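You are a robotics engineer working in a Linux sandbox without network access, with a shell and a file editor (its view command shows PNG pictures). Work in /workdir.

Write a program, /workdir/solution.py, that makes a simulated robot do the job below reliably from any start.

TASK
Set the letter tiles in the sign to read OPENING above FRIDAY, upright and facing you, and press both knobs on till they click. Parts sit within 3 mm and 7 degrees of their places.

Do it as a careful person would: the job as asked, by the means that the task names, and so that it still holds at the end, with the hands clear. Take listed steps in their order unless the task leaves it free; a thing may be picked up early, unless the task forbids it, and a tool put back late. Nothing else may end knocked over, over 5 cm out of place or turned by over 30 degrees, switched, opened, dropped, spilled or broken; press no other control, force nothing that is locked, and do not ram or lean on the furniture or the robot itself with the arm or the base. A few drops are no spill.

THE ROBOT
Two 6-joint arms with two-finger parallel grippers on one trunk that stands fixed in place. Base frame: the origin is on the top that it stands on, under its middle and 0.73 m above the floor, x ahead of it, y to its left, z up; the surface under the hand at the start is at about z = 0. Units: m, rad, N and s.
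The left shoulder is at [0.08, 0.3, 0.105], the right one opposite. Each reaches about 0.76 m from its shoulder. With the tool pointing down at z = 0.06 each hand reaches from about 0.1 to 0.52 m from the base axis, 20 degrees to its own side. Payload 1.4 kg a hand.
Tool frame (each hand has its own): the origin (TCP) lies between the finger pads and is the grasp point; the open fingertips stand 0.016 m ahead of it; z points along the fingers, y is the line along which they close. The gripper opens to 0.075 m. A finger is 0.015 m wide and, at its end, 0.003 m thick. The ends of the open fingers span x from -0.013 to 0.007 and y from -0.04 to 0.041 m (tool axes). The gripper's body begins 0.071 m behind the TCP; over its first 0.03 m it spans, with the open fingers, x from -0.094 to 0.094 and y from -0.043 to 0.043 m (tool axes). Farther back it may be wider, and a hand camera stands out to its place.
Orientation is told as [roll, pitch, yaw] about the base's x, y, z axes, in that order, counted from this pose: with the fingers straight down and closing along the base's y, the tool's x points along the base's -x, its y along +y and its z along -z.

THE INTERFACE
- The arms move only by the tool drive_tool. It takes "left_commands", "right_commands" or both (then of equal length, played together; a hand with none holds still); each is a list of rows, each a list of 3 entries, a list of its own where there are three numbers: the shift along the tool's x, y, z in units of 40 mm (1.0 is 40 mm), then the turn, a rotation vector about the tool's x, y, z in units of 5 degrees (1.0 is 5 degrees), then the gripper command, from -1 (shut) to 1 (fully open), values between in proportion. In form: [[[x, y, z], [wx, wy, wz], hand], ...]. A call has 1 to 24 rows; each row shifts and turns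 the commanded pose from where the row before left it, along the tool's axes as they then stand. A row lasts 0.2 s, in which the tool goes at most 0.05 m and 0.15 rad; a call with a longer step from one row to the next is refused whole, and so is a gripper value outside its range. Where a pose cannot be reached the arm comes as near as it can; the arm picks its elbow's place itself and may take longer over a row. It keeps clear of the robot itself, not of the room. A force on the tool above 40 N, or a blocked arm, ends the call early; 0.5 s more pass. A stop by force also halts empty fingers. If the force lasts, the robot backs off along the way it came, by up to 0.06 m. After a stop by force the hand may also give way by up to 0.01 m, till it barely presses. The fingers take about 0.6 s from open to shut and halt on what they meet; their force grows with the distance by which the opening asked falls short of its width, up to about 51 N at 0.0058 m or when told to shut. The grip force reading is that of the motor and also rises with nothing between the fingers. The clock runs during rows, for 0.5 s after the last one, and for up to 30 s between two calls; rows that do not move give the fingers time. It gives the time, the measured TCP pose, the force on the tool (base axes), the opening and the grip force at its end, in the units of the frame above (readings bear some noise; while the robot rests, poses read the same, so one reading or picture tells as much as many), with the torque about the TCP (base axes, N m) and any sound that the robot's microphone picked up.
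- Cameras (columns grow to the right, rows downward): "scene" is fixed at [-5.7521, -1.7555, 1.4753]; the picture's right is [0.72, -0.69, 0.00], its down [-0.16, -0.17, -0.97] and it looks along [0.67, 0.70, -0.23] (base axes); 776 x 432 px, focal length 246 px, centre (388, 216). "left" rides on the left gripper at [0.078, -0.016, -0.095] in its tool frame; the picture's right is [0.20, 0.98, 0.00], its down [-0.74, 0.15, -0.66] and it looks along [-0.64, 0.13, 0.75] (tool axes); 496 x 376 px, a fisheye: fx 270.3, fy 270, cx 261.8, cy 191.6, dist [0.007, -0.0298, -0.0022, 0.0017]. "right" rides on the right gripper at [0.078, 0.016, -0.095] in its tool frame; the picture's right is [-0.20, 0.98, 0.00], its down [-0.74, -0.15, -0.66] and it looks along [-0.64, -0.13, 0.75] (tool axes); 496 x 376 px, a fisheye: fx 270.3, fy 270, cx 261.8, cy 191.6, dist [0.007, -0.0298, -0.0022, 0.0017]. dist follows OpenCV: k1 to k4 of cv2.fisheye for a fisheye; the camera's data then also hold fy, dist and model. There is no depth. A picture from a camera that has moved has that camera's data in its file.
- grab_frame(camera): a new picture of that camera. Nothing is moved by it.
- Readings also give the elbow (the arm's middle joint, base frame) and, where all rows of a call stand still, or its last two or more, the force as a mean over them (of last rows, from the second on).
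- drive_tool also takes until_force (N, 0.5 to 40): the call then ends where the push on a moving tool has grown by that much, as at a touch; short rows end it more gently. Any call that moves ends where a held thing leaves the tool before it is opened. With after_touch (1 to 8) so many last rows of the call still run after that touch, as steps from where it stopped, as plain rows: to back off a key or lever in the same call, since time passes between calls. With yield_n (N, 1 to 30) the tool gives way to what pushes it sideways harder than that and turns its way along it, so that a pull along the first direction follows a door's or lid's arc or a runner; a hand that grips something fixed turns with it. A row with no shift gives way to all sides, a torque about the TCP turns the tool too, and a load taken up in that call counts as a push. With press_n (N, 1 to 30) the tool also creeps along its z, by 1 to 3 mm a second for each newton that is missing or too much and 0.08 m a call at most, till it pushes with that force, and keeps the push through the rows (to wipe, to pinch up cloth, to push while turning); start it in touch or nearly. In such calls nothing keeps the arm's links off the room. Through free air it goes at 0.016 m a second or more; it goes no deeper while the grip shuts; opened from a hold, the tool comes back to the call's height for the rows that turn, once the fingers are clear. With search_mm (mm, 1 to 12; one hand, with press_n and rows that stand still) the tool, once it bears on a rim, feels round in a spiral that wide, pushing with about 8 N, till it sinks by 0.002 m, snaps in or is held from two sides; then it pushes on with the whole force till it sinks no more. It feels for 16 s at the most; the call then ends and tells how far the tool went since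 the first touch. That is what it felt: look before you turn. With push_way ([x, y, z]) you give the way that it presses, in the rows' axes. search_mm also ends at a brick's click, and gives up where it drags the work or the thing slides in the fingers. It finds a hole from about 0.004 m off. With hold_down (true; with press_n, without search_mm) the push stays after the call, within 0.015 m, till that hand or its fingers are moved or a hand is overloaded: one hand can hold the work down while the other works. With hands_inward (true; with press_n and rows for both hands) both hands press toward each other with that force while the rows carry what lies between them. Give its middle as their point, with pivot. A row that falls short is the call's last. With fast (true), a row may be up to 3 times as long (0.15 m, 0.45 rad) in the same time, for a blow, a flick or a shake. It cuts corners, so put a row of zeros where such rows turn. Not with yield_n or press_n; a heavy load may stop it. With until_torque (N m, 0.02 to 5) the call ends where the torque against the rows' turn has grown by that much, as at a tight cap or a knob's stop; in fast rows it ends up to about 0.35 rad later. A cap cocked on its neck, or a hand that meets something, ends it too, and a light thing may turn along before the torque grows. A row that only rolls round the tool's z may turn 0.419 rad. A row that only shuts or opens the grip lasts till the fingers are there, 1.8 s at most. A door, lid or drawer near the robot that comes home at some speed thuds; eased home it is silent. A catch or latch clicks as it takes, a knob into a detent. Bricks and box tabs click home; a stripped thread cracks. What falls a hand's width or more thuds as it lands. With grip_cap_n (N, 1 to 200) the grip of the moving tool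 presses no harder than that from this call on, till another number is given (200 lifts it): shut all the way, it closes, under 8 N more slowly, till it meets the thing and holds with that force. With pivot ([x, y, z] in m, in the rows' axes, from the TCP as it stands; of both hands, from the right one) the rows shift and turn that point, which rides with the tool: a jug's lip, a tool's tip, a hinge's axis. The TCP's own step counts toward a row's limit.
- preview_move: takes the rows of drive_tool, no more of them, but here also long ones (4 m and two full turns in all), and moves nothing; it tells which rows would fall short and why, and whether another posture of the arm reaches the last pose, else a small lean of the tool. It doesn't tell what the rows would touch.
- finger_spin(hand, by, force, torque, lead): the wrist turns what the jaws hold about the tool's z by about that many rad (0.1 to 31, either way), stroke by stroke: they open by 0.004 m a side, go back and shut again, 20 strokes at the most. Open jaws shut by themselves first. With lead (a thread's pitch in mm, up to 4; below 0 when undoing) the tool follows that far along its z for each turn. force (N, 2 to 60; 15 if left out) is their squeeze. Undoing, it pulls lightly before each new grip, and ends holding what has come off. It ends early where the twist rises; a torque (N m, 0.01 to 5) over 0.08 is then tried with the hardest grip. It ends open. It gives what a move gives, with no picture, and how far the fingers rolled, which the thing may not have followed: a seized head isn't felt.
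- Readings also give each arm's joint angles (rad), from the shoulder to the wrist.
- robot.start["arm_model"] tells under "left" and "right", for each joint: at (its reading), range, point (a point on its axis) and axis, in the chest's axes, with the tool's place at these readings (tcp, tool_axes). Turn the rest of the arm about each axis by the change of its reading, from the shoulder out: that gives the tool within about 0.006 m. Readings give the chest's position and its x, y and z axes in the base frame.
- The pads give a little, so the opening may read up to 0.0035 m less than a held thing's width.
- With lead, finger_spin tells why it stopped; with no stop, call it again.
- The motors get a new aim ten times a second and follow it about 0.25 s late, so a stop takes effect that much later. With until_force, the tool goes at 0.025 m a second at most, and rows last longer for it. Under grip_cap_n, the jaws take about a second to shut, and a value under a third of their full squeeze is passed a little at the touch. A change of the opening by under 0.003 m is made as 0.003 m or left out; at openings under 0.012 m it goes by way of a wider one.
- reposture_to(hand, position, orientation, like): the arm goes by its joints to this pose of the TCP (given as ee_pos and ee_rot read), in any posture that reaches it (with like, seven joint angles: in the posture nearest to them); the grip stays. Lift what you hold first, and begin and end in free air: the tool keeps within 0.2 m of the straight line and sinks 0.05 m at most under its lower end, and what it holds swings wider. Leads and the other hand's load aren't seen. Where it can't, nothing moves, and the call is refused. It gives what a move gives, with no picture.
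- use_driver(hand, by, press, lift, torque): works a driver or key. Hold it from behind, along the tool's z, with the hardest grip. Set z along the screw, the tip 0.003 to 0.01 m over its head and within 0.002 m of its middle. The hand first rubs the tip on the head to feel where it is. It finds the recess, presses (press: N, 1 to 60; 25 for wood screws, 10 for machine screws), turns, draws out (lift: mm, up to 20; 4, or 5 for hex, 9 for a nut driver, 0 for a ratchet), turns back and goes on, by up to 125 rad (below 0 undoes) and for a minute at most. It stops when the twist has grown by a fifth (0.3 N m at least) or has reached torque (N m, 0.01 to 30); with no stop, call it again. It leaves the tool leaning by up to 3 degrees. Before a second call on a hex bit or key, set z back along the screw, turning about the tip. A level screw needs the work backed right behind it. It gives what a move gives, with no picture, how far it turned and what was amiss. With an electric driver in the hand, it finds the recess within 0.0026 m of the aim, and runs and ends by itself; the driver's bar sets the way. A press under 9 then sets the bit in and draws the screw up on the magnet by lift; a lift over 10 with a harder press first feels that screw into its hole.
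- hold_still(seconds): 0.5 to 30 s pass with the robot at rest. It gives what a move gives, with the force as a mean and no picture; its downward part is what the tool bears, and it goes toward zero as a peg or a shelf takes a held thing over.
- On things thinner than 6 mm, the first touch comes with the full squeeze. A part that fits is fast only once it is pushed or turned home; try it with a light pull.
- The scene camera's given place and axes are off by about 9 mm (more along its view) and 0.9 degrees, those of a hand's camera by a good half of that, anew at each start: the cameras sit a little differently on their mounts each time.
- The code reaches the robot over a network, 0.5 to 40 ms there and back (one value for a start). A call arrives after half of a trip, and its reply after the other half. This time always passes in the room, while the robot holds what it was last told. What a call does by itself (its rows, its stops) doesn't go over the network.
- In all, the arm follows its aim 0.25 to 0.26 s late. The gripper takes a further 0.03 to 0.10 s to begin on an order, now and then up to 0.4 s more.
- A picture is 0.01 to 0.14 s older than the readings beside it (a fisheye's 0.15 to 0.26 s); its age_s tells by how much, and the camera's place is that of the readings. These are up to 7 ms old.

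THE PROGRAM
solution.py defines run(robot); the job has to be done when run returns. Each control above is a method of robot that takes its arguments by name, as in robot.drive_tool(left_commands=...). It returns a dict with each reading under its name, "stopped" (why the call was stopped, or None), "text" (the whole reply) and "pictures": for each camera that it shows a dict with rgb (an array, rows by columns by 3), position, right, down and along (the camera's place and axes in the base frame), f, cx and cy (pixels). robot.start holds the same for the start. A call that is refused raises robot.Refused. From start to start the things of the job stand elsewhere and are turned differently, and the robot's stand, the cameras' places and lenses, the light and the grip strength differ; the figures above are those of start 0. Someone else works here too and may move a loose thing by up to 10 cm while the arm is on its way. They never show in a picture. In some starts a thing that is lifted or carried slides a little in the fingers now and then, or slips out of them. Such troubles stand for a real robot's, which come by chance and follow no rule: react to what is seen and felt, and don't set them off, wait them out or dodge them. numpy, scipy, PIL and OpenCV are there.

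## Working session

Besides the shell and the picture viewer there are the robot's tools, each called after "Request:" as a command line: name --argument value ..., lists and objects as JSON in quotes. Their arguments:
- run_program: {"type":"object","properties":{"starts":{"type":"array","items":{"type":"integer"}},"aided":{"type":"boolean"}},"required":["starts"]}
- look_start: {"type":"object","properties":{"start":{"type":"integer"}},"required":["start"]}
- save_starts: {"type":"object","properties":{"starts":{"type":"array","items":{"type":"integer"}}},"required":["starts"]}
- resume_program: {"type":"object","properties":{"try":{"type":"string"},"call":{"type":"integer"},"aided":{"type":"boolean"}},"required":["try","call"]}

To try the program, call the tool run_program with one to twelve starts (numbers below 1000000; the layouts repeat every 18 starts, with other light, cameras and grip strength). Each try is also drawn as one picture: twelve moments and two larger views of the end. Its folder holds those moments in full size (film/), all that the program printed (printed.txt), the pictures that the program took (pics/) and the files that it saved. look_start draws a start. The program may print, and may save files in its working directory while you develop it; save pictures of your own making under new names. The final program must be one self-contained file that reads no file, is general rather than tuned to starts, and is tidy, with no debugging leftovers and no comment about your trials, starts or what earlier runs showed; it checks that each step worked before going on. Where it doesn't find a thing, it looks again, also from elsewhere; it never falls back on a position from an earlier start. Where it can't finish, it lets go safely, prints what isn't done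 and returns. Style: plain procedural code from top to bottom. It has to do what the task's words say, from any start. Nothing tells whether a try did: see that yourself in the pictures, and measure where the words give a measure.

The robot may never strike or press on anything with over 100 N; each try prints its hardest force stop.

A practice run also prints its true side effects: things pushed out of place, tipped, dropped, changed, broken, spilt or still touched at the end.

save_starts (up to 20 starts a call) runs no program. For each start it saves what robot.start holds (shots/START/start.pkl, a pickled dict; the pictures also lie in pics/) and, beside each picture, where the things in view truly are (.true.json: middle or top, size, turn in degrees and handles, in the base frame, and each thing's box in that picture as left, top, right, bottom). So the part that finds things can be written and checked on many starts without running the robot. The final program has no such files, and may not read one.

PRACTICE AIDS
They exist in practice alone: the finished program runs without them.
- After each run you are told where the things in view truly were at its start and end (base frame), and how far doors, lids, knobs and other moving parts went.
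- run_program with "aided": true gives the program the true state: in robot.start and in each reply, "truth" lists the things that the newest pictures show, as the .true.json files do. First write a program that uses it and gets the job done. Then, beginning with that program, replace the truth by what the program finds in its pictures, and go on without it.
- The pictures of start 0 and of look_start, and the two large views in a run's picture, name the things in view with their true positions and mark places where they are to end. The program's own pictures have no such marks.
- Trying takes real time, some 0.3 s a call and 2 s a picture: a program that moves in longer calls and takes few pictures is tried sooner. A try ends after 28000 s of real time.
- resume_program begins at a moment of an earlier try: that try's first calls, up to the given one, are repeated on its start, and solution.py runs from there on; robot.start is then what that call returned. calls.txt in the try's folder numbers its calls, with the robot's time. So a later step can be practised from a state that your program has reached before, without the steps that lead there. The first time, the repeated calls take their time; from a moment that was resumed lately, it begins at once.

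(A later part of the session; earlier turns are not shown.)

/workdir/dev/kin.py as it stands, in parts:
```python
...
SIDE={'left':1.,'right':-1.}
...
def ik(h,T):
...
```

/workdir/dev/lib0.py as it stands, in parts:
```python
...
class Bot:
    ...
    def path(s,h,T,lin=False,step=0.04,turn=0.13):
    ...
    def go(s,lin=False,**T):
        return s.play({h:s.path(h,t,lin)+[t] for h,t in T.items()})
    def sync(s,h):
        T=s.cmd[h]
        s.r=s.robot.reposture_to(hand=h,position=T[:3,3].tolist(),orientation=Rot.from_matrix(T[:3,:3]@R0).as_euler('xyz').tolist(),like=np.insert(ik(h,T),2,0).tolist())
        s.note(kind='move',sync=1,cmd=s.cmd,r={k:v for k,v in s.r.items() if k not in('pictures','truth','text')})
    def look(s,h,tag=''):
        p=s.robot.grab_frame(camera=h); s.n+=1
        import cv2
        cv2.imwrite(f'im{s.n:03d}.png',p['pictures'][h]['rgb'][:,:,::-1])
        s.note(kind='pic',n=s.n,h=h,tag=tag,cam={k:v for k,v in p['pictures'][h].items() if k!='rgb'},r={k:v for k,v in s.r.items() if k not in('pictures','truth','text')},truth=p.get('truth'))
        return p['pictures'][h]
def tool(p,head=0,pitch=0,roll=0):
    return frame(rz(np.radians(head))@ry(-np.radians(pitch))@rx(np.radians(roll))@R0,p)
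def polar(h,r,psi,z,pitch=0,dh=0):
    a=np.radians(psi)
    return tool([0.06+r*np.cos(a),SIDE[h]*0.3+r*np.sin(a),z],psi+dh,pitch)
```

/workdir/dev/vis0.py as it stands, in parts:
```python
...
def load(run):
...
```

```bash
cd /workdir; cat dev/vis0.py dev/eng.py dev/models.py
```

```text
import sys,json,cv2; sys.path.insert(0,'/workdir/dev')
from lib0 import *
np.set_printoptions(suppress=True,precision=4,linewidth=200)
FX,FY,CX,CY=270.3,270.0,495-261.8,375-191.6
KD=[0.007,-0.0298,-0.0022,0.0017]
def proj(P):
    r=np.hypot(P[...,0],P[...,1])+1e-12; t=np.arctan2(r,P[...,2]); t2=t*t
    s=t*(1+t2*(KD[0]+t2*(KD[1]+t2*(KD[2]+t2*KD[3]))))/r
    return np.stack([CX+FX*s*P[...,0],CY+FY*s*P[...,1]],-1)
def unproj(uv):
    x=(uv[...,0]-CX)/FX;y=(uv[...,1]-CY)/FY; r=np.hypot(x,y)+1e-12; t=r.copy()
    for _ in range(12):
        t2=t*t; t=r/(1+t2*(KD[0]+t2*(KD[1]+t2*(KD[2]+t2*KD[3]))))
    return np.stack([x/r*np.sin(t),y/r*np.sin(t),np.cos(t)],-1)
def app(T,P): return P@T[:3,:3].T+T[:3,3]
def exp6(v): return frame(rot(v[:3]),v[3:6])
def log6(T): return np.r_[Rot.from_matrix(T[:3,:3]).as_rotvec(),T[:3,3]]
def load(run):
    P={}
    for l in open(f'/workdir/runs/{run}/log.jsonl'):
        d=json.loads(l)
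        if d['kind']=='move': last=d
        if d['kind']!='pic': continue
        c=d['cam']; R=np.array([-np.array(c['right']),-np.array(c['down']),c['along']]).T
        d['C']=frame(Rot.from_matrix(R).as_matrix(),c['position']); d['im']=cv2.imread(f'/workdir/runs/{run}/im{d["n"]:03d}.png')[::-1,::-1].copy()
        d['cmd']=np.array(last['cmd'][d['h']])
        P[d['n']]=d
    return P
from vis0 import *
from scipy.spatial import ConvexHull
from types import SimpleNamespace as NS
TABLE,DARK,BASE,BRASS,WOOD,CREAM,BROWN=range(7)
# material, mean (a,b,l), spread
LOOKS=[(TABLE,(0,0,-0.2),(0.045,0.07,0.5)),(DARK,(0.17,0.07,-1.1),(0.07,0.12,0.4)),(BASE,(0.36,0.05,-0.8),(0.13,0.12,0.5)),
 (BRASS,(0.35,0.85,-0.3),(0.16,0.25,0.7)),(WOOD,(0.42,0.4,-0.1),(0.07,0.1,0.4)),(CREAM,(0.19,0.15,0.3),(0.05,0.08,0.35)),(BROWN,(0.75,0.6,-0.9),(0.12,0.25,0.5))]
def analyse(bgr):
    rgb=bgr[...,::-1].astype(np.float32)
    f=np.log(cv2.GaussianBlur(rgb,(0,0),0.6)+6)
    F=np.dstack([f[...,0]-f[...,1],f[...,1]-f[...,2],f[...,1]])
    S=cv2.GaussianBlur(F,(0,0),2)[::4,::4].reshape(-1,3); S=S[S[:,2]>3.7]
    low=np.percentile(S[:,0],3)
    F-=np.median(S[S[:,0]<low+0.05],0)
    return NS(rgb=rgb,F=F,P=classify(F),root=np.sqrt(rgb+4))
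def classify(F):
    P=np.zeros(F.shape[:-1]+(7,),np.float32)
    for m,mu,sd in LOOKS:
        d=(F-np.float32(mu))/np.float32(sd)
        P[...,m]+=(1+np.einsum('...k,...k',d,d)/6)**-4.5/np.float32(np.prod(sd))
    return P/P.sum(-1,keepdims=True)
def solid(points,material):
    V=np.array(points,float); H=ConvexHull(V); E=[];N=[]
    for i,(tri,near) in enumerate(zip(H.simplices,H.neighbors)):
        for k,j in enumerate(near):
            if j>i and H.equations[i,:3]@H.equations[j,:3]<0.9995:
                E.append(np.delete(tri,k)); N.append(H.equations[[i,j],:3])
    c=(V.min(0)+V.max(0))/2
    return NS(V=V,E=np.array(E),N=np.array(N),planes=np.unique(H.equations.round(7),axis=0),material=material,centre=c,radius=np.linalg.norm(V-c,axis=1).max())
def box(x,y,z,m): return solid([(a,b,c) for a in x for b in y for c in z],m)
def turned(x,y,rings,m,n=20):
    return solid([(x+r*np.cos(a),y+r*np.sin(a),z) for r,z in rings for a in np.arange(n)*2*np.pi/n],m)
def cast(rays,things):
    depth=np.full(len(rays),np.inf); mat=np.full(len(rays),-1); who=np.full(len(rays),-1)
    for k,(solids,M) in enumerate(things):
        o=-M[:3,:3].T@M[:3,3]; D=rays@M[:3,:3]
        for s in solids:
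            v=s.centre-o; gap=v@v-s.radius**2
            i=np.flatnonzero(D@v>np.sqrt(gap)) if gap>0 else np.arange(len(D))
            if not len(i): continue
            num=-(s.planes[:,:3]@o+s.planes[:,3]); den=s.planes[:,:3]@D[i].T
            front=num<0
            if not front.any(): continue
            near=(num[front,None]/np.minimum(den[front],-1e-9)).max(0)
            far=(num[~front,None]/np.maximum(den[~front],1e-9)).min(0)
            hit=(near<far)&(near<depth[i]); i=i[hit]
            depth[i]=near[hit]; mat[i]=s.material; who[i]=k
    return depth,mat,who
def sample(img,uv):
    u=uv.astype(np.float32)
    return cv2.remap(img,u[...,0],u[...,1],cv2.INTER_LINEAR,borderMode=cv2.BORDER_REPLICATE)
def inview(uv,pad=4):
    return (uv[...,0]>pad)&(uv[...,0]<495-pad)&(uv[...,1]>pad)&(uv[...,1]<375-pad)&(np.hypot(uv[...,0]-CX,uv[...,1]-CY)<262)
def outline(solids,M,others,spacing=3.):
    o=-M[:3,:3].T@M[:3,3]; A=[];B=[];sil=[];ids=[]
    for k,s in enumerate(solids):
        a,b=s.V[s.E[:,0]],s.V[s.E[:,1]]
        facing=np.einsum('ejk,ek->ej',s.N,o-a)>0
        rim=facing[:,0]!=facing[:,1]
        keep=rim|(facing[:,0]&(np.einsum('ek,ek->e',s.N[:,0],s.N[:,1])<0.6))
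        A.append(a[keep]);B.append(b[keep]);sil.append(rim[keep]);ids.append(np.c_[np.full(keep.sum(),k),s.E[keep]])
    A,B,sil,ids=map(np.concatenate,(A,B,sil,ids))
    n=np.ceil(np.linalg.norm(B-A,axis=1)*FX/np.linalg.norm((A+B)/2-o,axis=1)/spacing).astype(int).clip(1,150)
    e=np.repeat(np.arange(len(n)),n); t=(np.arange(len(e))-np.repeat(np.cumsum(n)-n,n)+0.5)/n[e]
    X=A[e]+(B-A)[e]*t[:,None]; Q=app(M,X); uv=proj(Q)
    along=(B-A)[e]/np.linalg.norm(B-A,axis=1)[e,None]
    d=proj(app(M,X+1e-4*along))-uv; ln=np.linalg.norm(d,axis=1)
    nrm=np.c_[-d[:,1],d[:,0]]/(ln[:,None]+1e-12); dist=np.linalg.norm(Q,axis=1)
    ok=np.flatnonzero(inview(uv)&(Q[:,2]>0.3*dist)&(ln*dist>0.2*1e-4*FX))
    X,uv,nrm,dist,e,t=X[ok],uv[ok],nrm[ok],dist[ok],e[ok],t[ok]
    depth,mat,who=(v.reshape(3,-1) for v in cast(unproj(np.concatenate([uv-1.2*nrm,uv,uv+1.2*nrm])),[(solids,M)]+others))
    ok=(depth[1]>dist-0.0007)&(who==0).any(0)&~((who>0)&(depth<dist-0.004)).any(0)
    mat[mat<0]=TABLE
    return NS(X=X[ok],n=nrm[ok],a=mat[0,ok],b=mat[2,ok],sil=sil[e[ok]],ids=ids[e[ok]],t=t[ok])
def contrast(pic,E,uv,steps):
    L=uv[:,None]+E.n[:,None]*steps[None,:,None]
    Pv=np.concatenate([sample(pic.P[...,:4],L),sample(pic.P[...,4:],L)],-1); k=np.arange(len(uv))
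    return (Pv[k,:,E.b]-Pv[k,:,E.a])*inview(L,0),L
def match(pic,E,uv,reach):
    from scipy.ndimage import correlate1d
    step=max(0.5,reach/5); steps=np.arange(-round(2.5*reach/step)-6,round(2.5*reach/step)+7)*step
    c,L=contrast(pic,E,uv,steps)
    w=max(1.5,reach/2)/step; k=np.arange(-6,7); ker=k*np.exp(-k*k/(2*w*w)); ker/=ker[k>0].sum()
    score=correlate1d(c,ker,axis=1).clip(0,None)/2
    if reach<=1.5:
        g=np.linalg.norm(correlate1d(sample(pic.root,L),[-.5,-1,-1,0,1,1,.5],axis=1),axis=2)/5
        score=g/(g+1.)*np.where((E.a==E.b)[:,None],0.3,0.3+score)
    score=score[:,6:-6]; steps=steps[6:-6]
    i=np.argmax(score*np.exp(-steps**2/(2*(1.5*reach)**2)),1).clip(1,len(steps)-2); k=np.arange(len(uv))
    for _ in range(2): i=(i+np.where(score[k,i+1]>score[k,i],1,np.where(score[k,i-1]>score[k,i],-1,0))).clip(1,len(steps)-2)
    l,m,r=score[k,i-1],score[k,i],score[k,i+1]
    peak=(m>=l)&(m>=r)
    return steps[i]+step*((r-l)/(2*(2*m-l-r)+1e-6)).clip(-.5,.5),m*peak
def fit(pic,solids,M0,pivot,sigma,others=(),reach=(12,8,5,3,2,1.5,1),moving=(),xi=None):
    back=inv(pivot)@M0; xi=np.zeros(6) if xi is None else xi; sigma=np.array(sigma,float)
    prior=np.diag(1/sigma**2) if sigma.ndim==1 else np.linalg.inv(sigma)
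    place=lambda v: pivot@exp6(v)@back
    for r in reach:
        M=place(xi); G=M@inv(M0)
        E=outline(solids,M,list(others)+[(s,G@T) for s,T in moving])
        if len(E.X)<12: return None
        for _ in range(2):
            uv=proj(app(place(xi),E.X)); s,w=match(pic,E,uv,r); goal=uv+E.n*s[:,None]
            J=np.stack([((proj(app(place(xi+1e-5*d),E.X))-uv)*E.n).sum(1)/1e-5 for d in np.eye(6)],1); dx=np.zeros(6)
            for _ in range(4):
                res=s-J@dx; W=w**2/(1+(res/(0.7*r))**2)**2/(r*r*2)
                H=J.T@(J*W[:,None]); dx=np.linalg.solve(H+prior,J.T@(W*s)-prior@xi)
            xi=xi+dx
    M=place(xi); uv=proj(app(M,E.X)); c,_=contrast(pic,E,uv,np.array([-2.,2.])); edge=E.a!=E.b
    return NS(M=M,xi=xi,H=H,E=E,goal=goal,w=w,res=s-J@dx,good=float(np.mean((c[edge,1]-c[edge,0])>0.5)) if edge.any() else 0.,count=int(edge.sum()))
def draw(im,things,scale=2,others=(),gamma=0.7):
    im=cv2.resize((255*(im/255.)**gamma).astype(np.uint8),None,fx=scale,fy=scale,interpolation=cv2.INTER_CUBIC)
    for k,(s,M) in enumerate(things):
        E=outline(s,M,[t for j,t in enumerate(things) if j!=k]+list(others))
        for p,e in zip(proj(app(M,E.X)),E.a!=E.b):
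            cv2.circle(im,tuple(np.round(((p+0.5)*scale-0.5)*4).astype(int)),3,(0,255,0) if e else (255,0,255),-1,cv2.LINE_AA,2)
    return im
from eng import *
SG=dict(D=.094,L=.40,xb=.031,xf=-.027,w=.018,wi=.0105,end=.002,hr=.054,hw=.016,yp=.188,hp=.102,hg=.012,rw=.022,rl=.347,pitch=.049,dv=.004,rp=.009,rg=.0035,hb=.012,xp=.031)
def rail(x,ys,z,pitch,w,wi,hw,dv,end,m):
    a,b=min(ys)-pitch/2,max(ys)+pitch/2
    S=[box((x+k*wi/2,x+k*w/2),(a-end,b+end),(z,z+hw),m) for k in(-1,1)]
    cuts=np.arange(len(ys)+1)*pitch+a
    return S+[box((x-wi/2,x+wi/2),(y-(end if i==0 else dv/2),y+(end if i==len(ys) else dv/2)),(z,z+hw),m) for i,y in enumerate(cuts)]
def sign(p=SG):
    p=NS(**p)
    S=[box((-p.D/2,p.D/2),(-p.L/2,p.L/2),(0,p.hb),BASE),box((p.xb-p.rw/2,p.xb+p.rw/2),(-p.rl/2,p.rl/2),(p.hb,p.hr),BASE)]
    S+=rail(p.xb,(np.arange(7)-3)*p.pitch,p.hr,p.pitch,p.w,p.wi,p.hw,p.dv,p.end,BRASS)+rail(p.xf,(np.arange(6)-2.5)*p.pitch,p.hb,p.pitch,p.w,p.wi,p.hw,p.dv,p.end,BRASS)
    for k in(-1,1): S+=[turned(p.xp,k*p.yp,[(p.rp,p.hb),(p.rp,p.hp)],BRASS),turned(p.xp,k*p.yp,[(p.rg,p.hp),(p.rg,p.hp+p.hg-0.002),(p.rg*0.6,p.hp+p.hg)],BRASS,12)]
    return S
HD=dict(D=.11,L=.22,xb=.036,xf=-.034,w=.019,wi=.0115,end=.002,hr=.040,hw=.012,rw=.024,rl=.22,pitch=.054,dv=.006,hb=.012)
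def holder(side,p=HD):
    p=NS(**p)
    S=[box((-p.D/2,p.D/2),(-p.L/2,p.L/2),(0,p.hb),WOOD),box((p.xb-p.rw/2,p.xb+p.rw/2),(-p.rl/2,p.rl/2),(p.hb,p.hr),WOOD)]
    return S+rail(p.xb,(np.arange(4)-1.5)*p.pitch,p.hr,p.pitch,p.w,p.wi,p.hw,p.dv,p.end,WOOD)+rail(p.xf,side*(np.arange(3)-.5)*p.pitch,p.hb,p.pitch,p.w,p.wi,p.hw,p.dv,p.end,WOOD)
def tile(T=np.eye(4)):
    return [solid(app(T,s.V),s.material) for s in (box((-.0045,.004),(-.022,.022),(0,.066),CREAM),box((.004,.0045),(-.0215,.0215),(0.0005,.0655),BROWN))]
def holder_slots(side): return [(0.036,y*0.054,0.04) for y in (1.5,.5,-.5,-1.5)]+[(-0.034,side*y*0.054,0.012) for y in (-.5,.5,1.5)]
def full_holder(side,p=HD): return holder(side,p)+sum([tile(frame(p=s)) for s in holder_slots(side)],[])
def knob(): return [turned(0,0,[(.0095,0),(.0095,.0125)],BRASS,16),turned(0,0,[(.012*np.cos(a),.024+.012*np.sin(a)) for a in np.radians(np.arange(-80,81,20))],BRASS,16)]
def hand(opening):
    S=[solid([(x,k*(opening/2+y),z) for x,y,z in[(-.007,0,.016),(.002,0,.016),(-.007,.004,.016),(.002,.004,.016),(.012,0,-.05),(-.04,0,-.05),(.012,.035,-.05),(-.04,.035,-.05),(.012,0,-.08),(-.06,0,-.08),(.012,.035,-.08),(-.06,.035,-.08)]],DARK) for k in(-1,1)]
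    return S+[box((-.1,0.0),(-.06,.06),(-.12,-.066),DARK)]
MOUNT={h:frame(Rot.from_matrix(np.array([[-s*.2025,.739,-.643],[-.9792,-s*.153,s*.133],[0,.656,.754]])).as_matrix(),[.078,-s*.016,-.095]) for h,s in SIDE.items()}
```

```bash
cd /workdir; cat dev/err1.py dev/ba2.py solution.py; cat dev/mont.py
```

```text
from models import *
from scipy.optimize import least_squares
cams=pickle.load(open('cams.pkl','rb'))
np.set_printoptions(precision=2)
def jac(h,q,off):
    p=lambda q: app(fk(h,q),np.array(off)); return np.stack([(p(q+1e-5*e)-p(q))/1e-5 for e in np.eye(6)],1)
for run,h in (('006_start22','right'),('005_start4','right'),('006_start22','left')):
    P=load(run); D=[(P[n],C,H) for r,n,C,H,g in cams if r==run and P[n]['h']==h and g>0.7]
    Q=[ik(h,pose(d['r'],h)) for d,_,_ in D]; G=[-9.8*jac(h,q,[-0.04,0,-0.09])[2] for q in Q]
    E=[ik(h,d['cmd'])-q for (d,_,_),q in zip(D,Q)]
    for mode in ('mount','off','off+flex','off+flex+lag','all'):
        def res(v,show=False):
            r=[v[:3]/0.01,v[3:6]/0.007,v[6:12]/0.03,v[12:18]/0.05,v[18:24]/1,v[24:27]/.01,v[27:30]/.003,v[30:33]/.03]; out=[]
            for (d,C,H),q,g,e in zip(D,Q,G,E):
                dq=(v[6:12] if 'off' in mode or mode=='all' else 0)+(v[12:18]*g if 'flex' in mode or mode=='all' else 0)+(v[18:24]*e if 'lag' in mode or mode=='all' else 0)
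                T=fk(h,q+dq)
                if mode=='all': T=exp6(v[24:30])@T@exp6(np.r_[v[30:33],0,0,0])
                x=log6(inv(T@MOUNT[h]@exp6(v[:6]))@C); r.append(x/([.004]*3+[.001]*3)); out.append(np.r_[np.degrees(x[:3]),x[3:]*1e3])
            return np.array(out) if show else np.concatenate(r)
        s=least_squares(res,np.zeros(33),loss='soft_l1',x_scale='jac'); o=res(s.x,True); v=s.x
        print(run,h,len(D),mode,'rms',np.sqrt((o**2).mean(0)),'| mount',np.degrees(v[:3]),v[3:6]*1e3,'off',np.degrees(v[6:12]),'flex',v[12:18]*57.3,'lag',v[18:24], np.degrees(v[24:27]),v[27:30]*1e3,np.degrees(v[30:33]))
    # joint errors per view
    X=MOUNT[h]@exp6(v[:6])
    if h=='right' and '22' in run:
      for (d,C,H),q,g,e in zip(D,Q,G,E): print(d['n'],np.degrees(ik(h,C@inv(X))-q),'q',np.degrees(q).round(0),'g',g,'lag',np.degrees(e).round(1))
from models import *
from mont import mont
import os
FG=dict(n0=.005,f0=-.006,i0=0,o0=.002,z1=-.010,n1=.006,f1=-.018,i1=.0005,o1=.007,z2=-.042,n2=.008,f2=-.036,i2=.002,o2=.028)
def fingers(opening,p):
    p=NS(**p); L=[(.016,p.n0,p.f0,p.i0,p.o0),(p.z1,p.n1,p.f1,p.i1,p.o1),(p.z2,p.n2,p.f2,p.i2,p.o2)]
    return [solid([(x,k*(opening/2+y),z) for z,n,f,i,o in L[j:j+2] for x in(n,f) for y in(i,o)],DARK) for k in(-1,1) for j in(0,1)]
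if __name__=='__main__':
  groups=[]
  P=load('006_start22')
  for h in SIDE: groups.append((h,[(P[n]['im'],P[n]['r'][h+'_opening']) for n in list(range(28,42))+[4,48,46] if P[n]['h']==h]))
  groups.append(('right',[(cv2.imread(f'../runs/004_start4/pics/{n:03d}_right.png')[::-1,::-1].copy(),o) for n,o in ((57,.056),(59,.038),(61,.019),(63,.010),(68,.075))]))
  for s in sorted(int(x) for x in os.listdir('../shots') if os.path.exists(f'../shots/{x}/start.pkl')):
    for h in SIDE: groups.append((h,[(cv2.imread(f'../shots/{s}/pics/000_{h}.png')[::-1,::-1].copy(),.075)]))
  G=[NS(h=h,pics=[(analyse(im),o,im) for im,o in L],M=None) for h,L in groups]
  fg=dict(FG); keys=[k for k in fg if k!='i0']
  for it in range(8):
    A=np.eye(len(keys))/0.004**2; g=np.zeros(len(keys)); xs=[]
    for gr in G:
        M0=inv(MOUNT[gr.h]); sig=[.01]*3+[.005,.005,.012]
        if gr.M is None or it in(2,4):
            pic,o,_=max(gr.pics,key=lambda p:p[1]); best=None
            for x0 in ([0,0,0,0,0,0],[0,0,0,0,0,.015],[0,0,0,0,0,-.015]):
                f=fit(pic,fingers(o,fg),M0,np.eye(4),sig,reach=(16,12,8,5,3,2,1.5),xi=np.array(x0,float))
                if best is None or f.good>best.good: best=f
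            gr.M=best.M; gr.xi=best.xi; gr.good=best.good
        if gr.good<0.35: continue
        JP=[];JC=[];S=[];WW=[]
        for pic,o,_ in gr.pics:
            if o<0.005: continue
            F=fingers(o,fg); E=outline(F,gr.M,[]); k=(E.a!=E.b)&(E.X[:,2]>fg['z2']+.003); E=NS(**{a:b[k] for a,b in vars(E).items()})
            uv=proj(app(gr.M,E.X)); r=3 if it<4 else 1.5; s,w=match(pic,E,uv,r)
            V0=np.array([f.V for f in F]); dV=np.array([(np.array([f.V for f in fingers(o,{**fg,q:fg[q]+1e-5})])-V0)/1e-5 for q in keys])
            Jx=np.stack([((proj(app(gr.M,E.X+1e-6*d))-uv)*E.n).sum(1)/1e-6 for d in np.eye(3)],1)
            JP.append(np.einsum('nk,pnk->np',Jx,dV[:,E.ids[:,0],E.ids[:,1]]*(1-E.t)[:,None]+dV[:,E.ids[:,0],E.ids[:,2]]*E.t[:,None]))
            JC.append(np.stack([((proj(app(exp6(gr.xi+1e-6*d)@M0,E.X))-uv)*E.n).sum(1)/1e-6 for d in np.eye(6)],1)); S.append(s); WW.append(w**2/(1+(s/(0.6*r))**2)**2)
        Jp,Jc,s,w=map(np.concatenate,(JP,JC,S,WW)); pr=np.diag(1/np.array(sig)**2)
        Hcc=Jc.T@(Jc*w[:,None])+pr; Hpc=Jp.T@(Jc*w[:,None]); gc=Jc.T@(w*s)-pr@gr.xi
        A+=Jp.T@(Jp*w[:,None])-Hpc@np.linalg.solve(Hcc,Hpc.T); g+=Jp.T@(w*s)-Hpc@np.linalg.solve(Hcc,gc); gr.b=(Hcc,Hpc,gc); gr.rms=np.sqrt(np.average(s*s,weights=w))
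    dx=np.linalg.solve(A,g)
    for k,d in zip(keys,dx): fg[k]+=d
    ok=[gr for gr in G if gr.good>=0.35]
    for gr in ok: gr.xi=gr.xi+np.linalg.solve(gr.b[0],gr.b[2]-gr.b[1].T@dx); gr.M=exp6(gr.xi)@inv(MOUNT[gr.h])
    print(it,len(ok),np.mean([gr.rms for gr in ok]),{k:round(float(v)*1e3,1) for k,v in fg.items()})
  X=np.array([gr.xi for gr in ok])*([57.3]*3+[1e3]*3); print(X.mean(0),X.std(0),X[:3]); print([round(g.good,2) for g in G])
  mont([draw(gr.pics[-1][2],[(fingers(gr.pics[-1][1],fg),gr.M)],1.5)[:420,30:690] for gr in G[:9]],3,'../v/a.png')
import sys; sys.path.insert(0,'/workdir/dev')
from lib0 import *
def run(robot):
    b=Bot(robot)
    up={h:tool(b.cmd[h][:3,3]+[0,0,0.035],0,10) for h in SIDE}
    b.go(lin=True,**up)
    b.go(left=polar('left',0.25,0,0.23,20),right=polar('right',0.25,0,0.23,20))
    t=b.r['clock']; b.sync('right'); print('sync',b.r['clock']-t,b.r['text'])
    V=[tool([0.27,-0.22,0.2],0,15),tool([0.30,-0.12,0.17],10,10),tool([0.33,-0.2,0.14],0,0),tool([0.33,-0.28,0.14],0,0),tool([0.28,-0.25,0.13],0,15),
       tool([0.25,-0.15,0.12],0,25),tool([0.28,-0.25,0.14],30,10),
       tool([0.3,-0.25,0.15],90,0),tool([0.33,-0.27,0.13],90,0),tool([0.33,-0.2,0.13],90,0),tool([0.28,-0.2,0.13],90,0),tool([0.33,-0.1,0.13],90,0),tool([0.28,-0.1,0.11],90,0),tool([0.33,0.0,0.13],90,20),tool([0.28,0.0,0.11],90,20),
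       tool([0.35,-0.2,0.15],120,10),tool([0.3,-0.1,0.15],60,10),tool([0.23,0.0,0.08],60,10),tool([0.21,0.0,0.05],15,0),tool([0.21,0.0,0.05],105,0),tool([0.19,-0.02,0.04],45,45),tool([0.22,-0.1,0.17],45,10),
       tool([0.33,-0.48,0.17],5,15),tool([0.36,-0.48,0.14],5,10),tool([0.36,-0.5,0.14],-85,0),tool([0.42,-0.46,0.135],-85,10),tool([0.36,-0.45,0.15],-40,10)]
    for T in V:
        b.go(right=T); b.look('right','view')
    b.go(right=polar('right',0.25,0,0.22,17))
    for g in (0.6,0.2,-0.2,-0.5,-0.75,-1,1):
        b.grip={h:g for h in SIDE}; b.go(**b.cmd); b.look('right','grip'); b.look('left','grip')
    V=[tool([0.26,0.22,0.17],36,10),tool([0.31,0.27,0.14],36,10),tool([0.33,0.30,0.15],-54,0),tool([0.38,0.33,0.14],-54,10),tool([0.3,0.15,0.16],-54,10),tool([0.32,0.09,0.14],-45,10),tool([0.32,0.05,0.14],-90,10),tool([0.28,0.0,0.14],-90,10),tool([0.27,0.08,0.13],0,20),tool([0.25,0.05,0.15],-20,10)]
    for T in V:
        b.go(left=T); b.look('left','view')
import sys,cv2,numpy as np
def mont(ims,cols,out,scale=1,labels=None):
    L=[]
    for i,im in enumerate(ims):
        im=np.ascontiguousarray(im)
        if scale!=1: im=cv2.resize(im,None,fx=scale,fy=scale,interpolation=cv2.INTER_CUBIC if scale>1 else cv2.INTER_AREA)
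        else: im=im.copy()
        if labels is not None: cv2.putText(im,str(labels[i]),(5,20),0,0.6,(0,255,255),2)
        L.append(im)
    while len(L)%cols: L.append(0*L[0])
    cv2.imwrite(out,np.vstack([np.hstack(L[i:i+cols]) for i in range(0,len(L),cols)]))
if __name__=='__main__':
    d=sys.argv[1]; ns=eval(sys.argv[2]); cols=int(sys.argv[3]); sc=float(sys.argv[4]) if len(sys.argv)>4 else 1
    mont([cv2.imread(f'{d}/im{n:03d}.png')[::-1,::-1] for n in ns],cols,'/workdir/v/a.png',sc,list(ns))
```

View /workdir/start0/pics/000_scene.png

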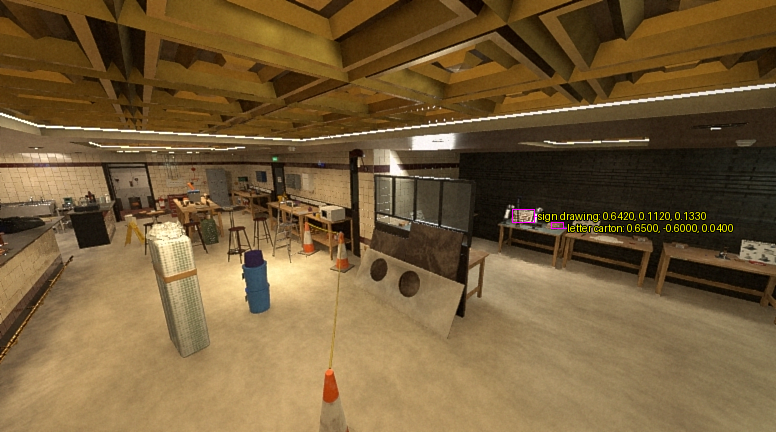

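```bash
cd /workdir; python3 dev/mont.py runs/006_start22 "[1,3,4,8,10,13,16,19,21,23,25,43]" 3 1; cat shots/4/*scene*.true.json 2>/dev/null | head -c 5000; ls shots/4 shots/4/pics runs/006_start22 | head -40
```

```text
runs/006_start22:
calls.txt
film
film.png
im001.png
im002.png
im003.png
im004.png
im005.png
im006.png
im007.png
im008.png
im009.png
im010.png
im011.png
im012.png
im013.png
im014.png
im015.png
im016.png
im017.png
im018.png
im019.png
im020.png
im021.png
im022.png
im023.png
im024.png
im025.png
im026.png
im027.png
im028.png
im029.png
im030.png
im031.png
im032.png
im033.png
im034.png
im035.png
im036.png
```

View /workdir/v/a.png

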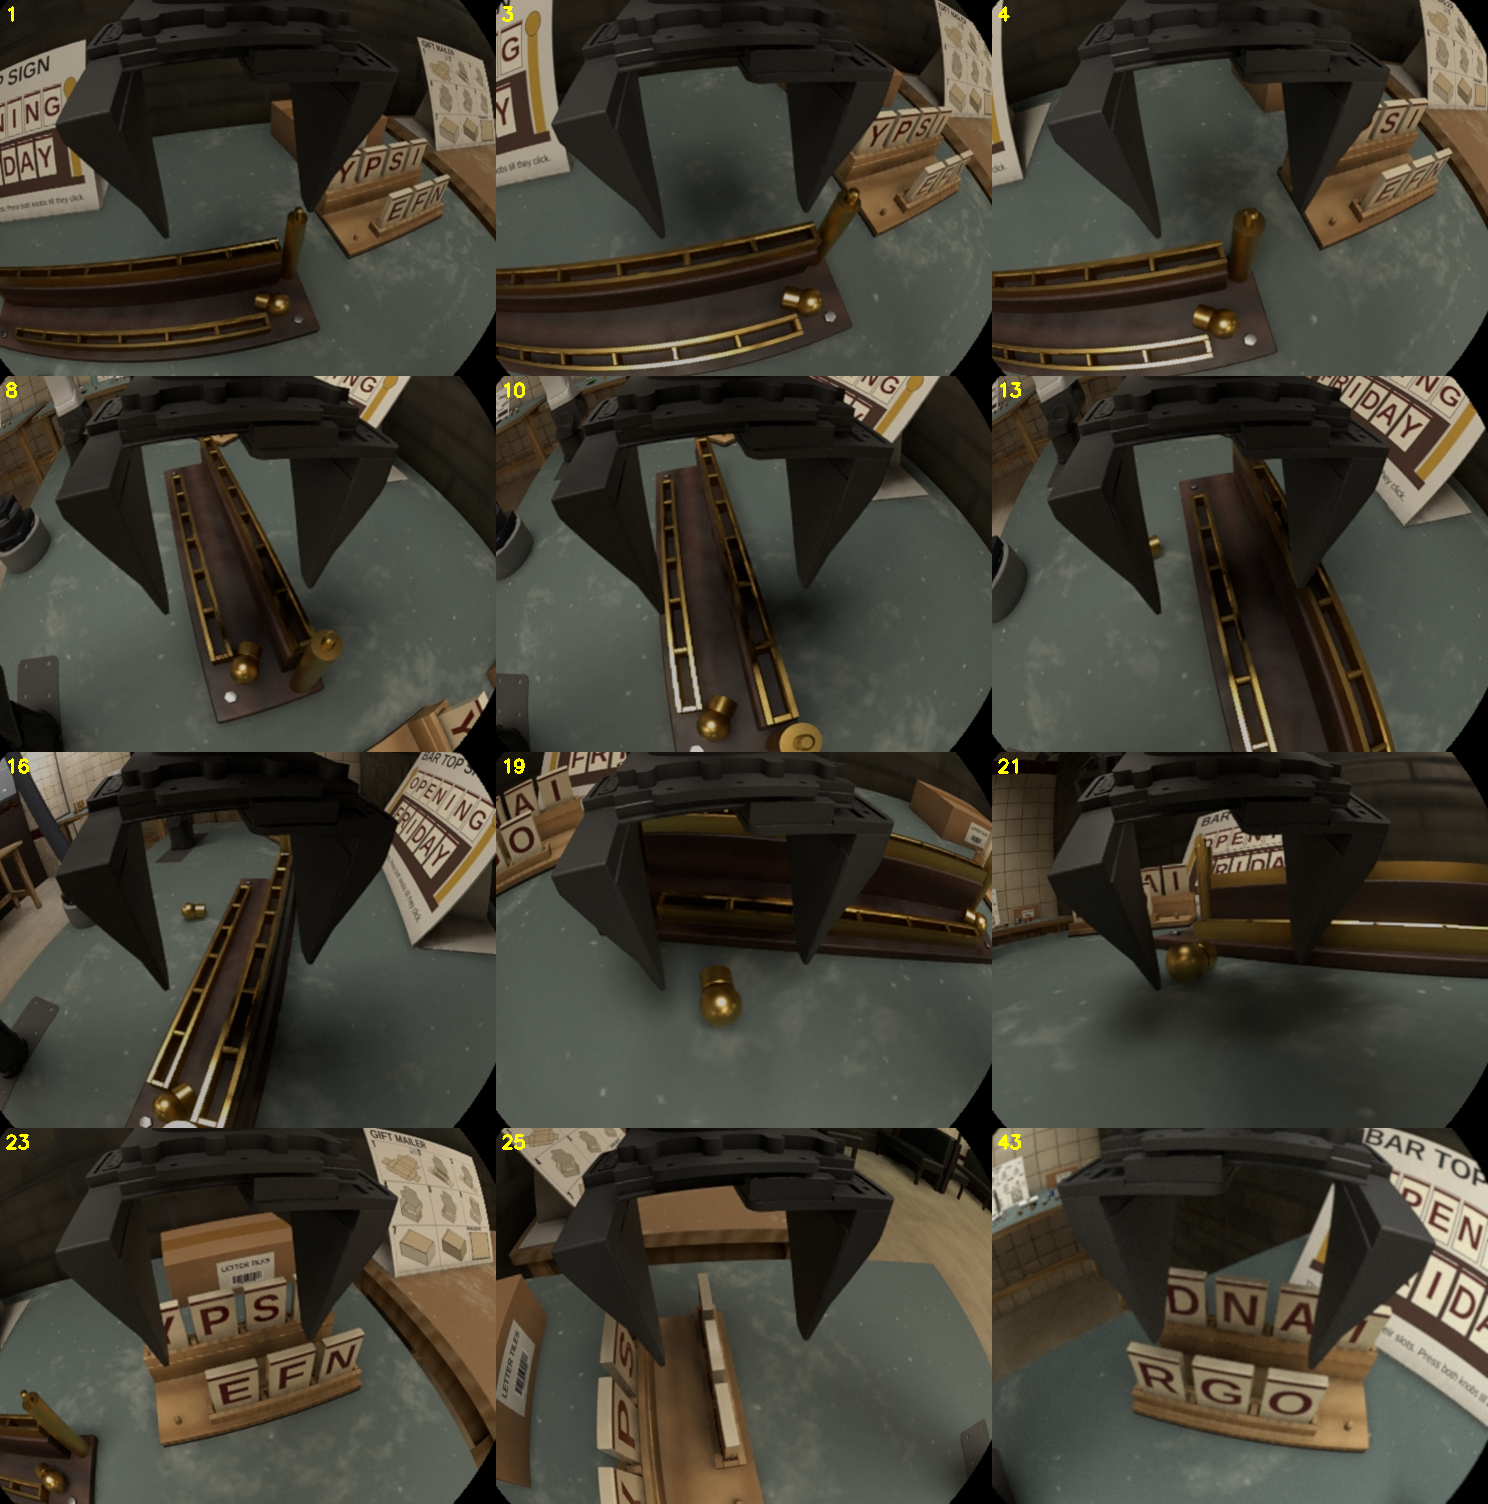

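```bash
cd /workdir; python3 - <<'E'
import json,glob,os,pickle
import numpy as np
d=json.load(open(glob.glob('shots/4/pics/*scene*.true.json')[0]))
print(json.dumps(d)[:1800])
for s in list(range(17))+[35]:
    T={}
    for f in glob.glob(f'shots/{s}/pics/*.true.json'):
        j=json.load(open(f))
        for t in (j if isinstance(j,list) else j.get('things',j.get('truth',[]))): T[t['name']]=t
    st=pickle.load(open(f'shots/{s}/start.pkl','rb'))
    print(s,[np.round(st[h+'_ee_pos'],2).tolist() for h in('left','right')],{k:(np.round(t.get('middle',t.get('top')),3).tolist(),t.get('turn')) for k,t in T.items() if 'tile' not in k or 'holder' in k})
E
```

```text
{"time_s": 0.0, "things": [{"name": "letter d tile", "centre": [0.349, 0.382, 0.073], "size": [0.044, 0.009, 0.066], "yaw": -54.0, "tilt": 0, "foot_top_z": [0.04, 0.106], "box": [165, 204, 200, 230]}, {"name": "letter n tile", "centre": [0.38, 0.338, 0.073], "size": [0.044, 0.009, 0.066], "yaw": -54.0, "tilt": 0, "foot_top_z": [0.04, 0.106], "box": [189, 189, 220, 216]}, {"name": "letter a tile", "centre": [0.412, 0.294, 0.073], "size": [0.044, 0.009, 0.066], "yaw": -54.0, "tilt": 0, "foot_top_z": [0.04, 0.106], "box": [211, 176, 240, 202]}, {"name": "letter i tile", "centre": [0.439, 0.249, 0.073], "size": [0.044, 0.009, 0.066], "yaw": -54.0, "tilt": 8, "foot_top_z": [0.04, 0.107], "box": [237, 165, 258, 190]}, {"name": "letter r tile", "centre": [0.292, 0.341, 0.045], "size": [0.044, 0.009, 0.066], "yaw": -54.0, "tilt": 0, "foot_top_z": [0.012, 0.078], "box": [188, 228, 221, 254]}, {"name": "letter g tile", "centre": [0.324, 0.297, 0.045], "size": [0.044, 0.009, 0.066], "yaw": -54.0, "tilt": 0, "foot_top_z": [0.012, 0.078], "box": [211, 213, 241, 239]}, {"name": "letter o tile", "centre": [0.355, 0.253, 0.045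], "size": [0.044, 0.009, 0.066], "yaw": -54.0, "tilt": 0, "foot_top_z": [0.012, 0.078], "box": [232, 199, 260, 225]}, {"name": "letter y tile", "centre": [0.436, -0.403, 0.073], "size": [0.044, 0.009, 0.066], "yaw": -85.0, "tilt": 0, "foot_top_z": [0.04, 0.106], "box": [484, 131, 506, 152]}, {"name": "letter p tile", "centre": [0.44, -0.457, 0.073], "size": [0.044, 0.009, 0.066], "yaw": -85.0, "tilt": 0, "foot_top_z": [0.04, 0.106], "box": [501, 127, 524, 148]}, {"name": "letter i tile", "centre": [0.449, -0.564, 0.073], "size": [0.044, 0.009, 0.066], "yaw": -85.0, "tilt": 0, "foot_top_z": [0.04, 0.106], "box": [536, 119, 560, 137]}, {"name": "letter e tile", "ceTraceback (most recent call last):
  File "<stdin>", line 11, in <module>
    return _wrapfunc(a, 'round', decimals=decimals, out=out)
    return _wrapit(obj, method, *args, **kwds)
    result = getattr(arr, method)(*args, **kwds)
TypeError: unsupported operand type(s) for *: 'NoneType' and 'float'
```

```bash
cd /workdir; python3 - <<'E'
import json,glob,os,pickle
import numpy as np
for s in list(range(17))+[35]:
    T={}
    for f in glob.glob(f'shots/{s}/pics/*.true.json'):
        j=json.load(open(f))
        for t in j['things']: T[(t['name'],tuple(np.round(t['centre'],2)))]=t
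    st=pickle.load(open(f'shots/{s}/start.pkl','rb'))
    print(s,[np.round(st[h+'_ee_pos'],2).tolist() for h in('left','right')],[(k[0].replace('letter ','').replace(' tile',''),*t['centre'][:2],t.get('yaw')) for k,t in T.items() if 'tile' not in k[0] or k[0][7] in 'gf'])
E
```

```text
0 [[0.4, 0.29, 0.11], [0.4, -0.29, 0.13]] [('f', 0.326, -0.558, -117.0), ('sign knob', 0.464, 0.139, -102.0), ('sign knob', 0.225, -0.204, -161.0), ('sign drawing', 0.642, 0.112, -87.0), ('carton', 0.65, -0.6, -84.0)]
1 [[0.4, 0.29, 0.13], [0.4, -0.29, 0.12]] [('g', 0.381, 0.377, -124.0), ('f', 0.398, -0.308, -117.0), ('sign knob', 0.427, 0.009, -77.0), ('sign knob', 0.237, -0.364, -68.0)]
2 [[0.4, 0.29, 0.12], [0.2, -0.52, 0.13]] [('g', 0.226, 0.281, -95.0), ('f', 0.229, -0.519, -80.0), ('sign knob', 0.334, 0.43, -45.0)]
3 [[0.4, 0.29, 0.12], [0.21, -0.52, 0.13]] [('g', 0.214, 0.288, -98.0), ('f', 0.262, -0.489, -117.0), ('sign knob', 0.44, 0.229, -144.0)]
4 [[0.4, 0.29, 0.12], [0.23, -0.5, 0.12]] [('g', 0.324, 0.297, -54.0), ('f', 0.375, -0.516, -85.0), ('sign knob', 0.212, 0.0, -75.0), ('sign knob', 0.298, -0.262, -33.0)]
5 [[0.31, 0.3, 0.13], [0.21, -0.52, 0.12]] [('g', 0.193, 0.277, -105.0), ('f', 0.283, -0.49, -76.0), ('sign knob', 0.223, -0.024, -122.0), ('sign knob', 0.375, -0.611, -100.0)]
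6 [[0.4, 0.29, 0.12], [0.4, -0.29, 0.13]] [('g', 0.217, 0.611, -94.0), ('f', 0.361, -0.175, -125.0), ('sign knob', 0.414, 0.401, 21.0), ('sign knob', 0.417, 0.173, 41.0)]
7 [[0.4, 0.29, 0.12], [0.4, -0.29, 0.12]] [('g', 0.371, 0.296, -87.0), ('f', 0.213, -0.522, -93.0), ('sign knob', 0.332, 0.143, 147.0), ('sign knob', 0.401, -0.241, -25.0)]
8 [[0.4, 0.29, 0.12], [0.4, -0.29, 0.12]] [('g', 0.207, 0.135, -120.0), ('f', 0.252, -0.565, -101.0), ('sign knob', 0.338, 0.294, -133.0), ('sign drawing', 0.542, 0.146, -97.0)]
9 [[0.39, 0.29, 0.12], [0.4, -0.29, 0.13]] [('g', 0.324, 0.172, -108.0), ('f', 0.28, -0.561, -119.0), ('sign knob', 0.224, -0.115, 44.0), ('sign knob', 0.377, -0.319, 20.0)]
10 [[0.4, 0.29, 0.12], [0.4, -0.29, 0.13]] [('g', 0.23, 0.279, -127.0), ('f', 0.232, -0.583, -70.0), ('sign knob', 0.429, 0.025, 14.0), ('sign knob', 0.398, -0.255, 114.0)]
11 [[0.4, 0.29, 0.12], [0.24, -0.49, 0.13]] [('g', 0.398, 0.261, -104.0), ('f', 0.413, -0.369, -83.0), ('sign knob', 0.416, 0.039, 5.0), ('sign knob', 0.428, -0.579, -161.0)]
12 [[0.4, 0.29, 0.11], [0.4, -0.29, 0.13]] [('g', 0.296, 0.169, -111.0), ('f', 0.147, -0.562, -88.0), ('sign knob', 0.213, 0.315, 16.0), ('sign knob', 0.324, -0.438, 101.0), ('sign drawing', 0.538, 0.148, -94.0)]
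13 [[0.4, 0.3, 0.12], [0.18, -0.54, 0.13]] [('g', 0.259, 0.197, -108.0), ('f', 0.415, -0.561, -100.0), ('sign knob', 0.39, -0.176, -141.0), ('sign knob', 0.311, -0.296, -21.0)]
14 [[0.4, 0.29, 0.12], [0.4, -0.29, 0.12]] [('g', 0.398, 0.363, -87.0), ('f', 0.422, -0.295, -110.0), ('sign knob', 0.367, 0.218, -82.0)]
15 [[0.4, 0.29, 0.12], [0.4, -0.29, 0.12]] [('g', 0.231, 0.607, -92.0), ('f', 0.256, -0.203, -67.0), ('sign knob', 0.445, 0.213, -138.0), ('sign knob', 0.472, -0.062, -108.0)]
16 [[0.4, 0.29, 0.13], [0.4, -0.3, 0.13]] [('g', 0.34, 0.365, -82.0), ('f', 0.389, -0.243, -126.0), ('sign knob', 0.344, 0.497, -140.0), ('sign knob', 0.313, 0.008, -5.0)]
35 [[0.24, 0.49, 0.11], [0.4, -0.29, 0.13]] [('g', 0.263, 0.416, -120.0), ('f', 0.379, -0.369, -95.0), ('sign knob', 0.203, 0.17, -148.0), ('sign knob', 0.243, -0.273, -29.0)]
```

```bash
cd /workdir; cat > solution.py <<'E'
import sys; sys.path.insert(0,'/workdir/dev')
from lib0 import *
def run(robot):
    b=Bot(robot)
    up={h:tool(b.cmd[h][:3,3]+[0,0,0.04],0,10) for h in SIDE}
    b.go(lin=True,**up)
    b.go(**{h:polar(h,0.25,SIDE[h]*20,0.22,17) for h in SIDE})
    for h in SIDE: b.sync(h)
    for h in SIDE: b.look(h,'open')
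    b.grip={h:-0.6 for h in SIDE}
    for psi in (70,42,14,-14,-42,-70):
        b.go(**{h:polar(h,0.17,psi,0.175,8) for h in SIDE})
        for h in SIDE: b.look(h,'near')
    for psi in (-66,-33,0,33,66):
        b.go(**{h:polar(h,0.27,psi,0.21,15) for h in SIDE})
        for h in SIDE: b.look(h,'far')
E
cat dev/check.py; python3 dev/check.py 2; python3 - <<'E'
import sys; sys.path.insert(0,'/workdir/dev')
from lib0 import *
for a in [(0.17,0,0.175,8),(0.27,0,0.21,15),(0.25,0,0.22,17)]: print(np.degrees(ik('left',polar('left',*a))).round(0))
E
```

```text
import sys,pickle; sys.path.insert(0,'/workdir')
import os; os.chdir('/tmp')
import numpy as np
import solution
class R:
    start=pickle.load(open('/workdir/shots/%s/start.pkl'%sys.argv[1],'rb'))
    def drive_tool(s,**k): return s.start
    def grab_frame(s,camera): return s.start
solution.run(R())
[ -0. -19. 108.  83.  90.   0.]
[-0. -2. 86. 81. 90.  0.]
[-0. -7. 88. 81. 90.  0.]Traceback (most recent call last):
  File "/workdir/dev/check.py", line 9, in <module>
    solution.run(R())
    ~~~~~~~~~~~~^^^^^
  File "/workdir/solution.py", line 8, in run
    for h in SIDE: b.sync(h)
                   ~~~~~~^^^
  File "/workdir/dev/lib0.py", line 44, in sync
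    s.r=s.robot.reposture_to(hand=h,position=T[:3,3].tolist(),orientation=Rot.from_matrix(T[:3,:3]@R0).as_euler('xyz').tolist(),like=np.insert(ik(h,T),2,0).tolist())
        ^^^^^^^^^^^^^^^^^^^^
AttributeError: 'R' object has no attribute 'reposture_to'
```

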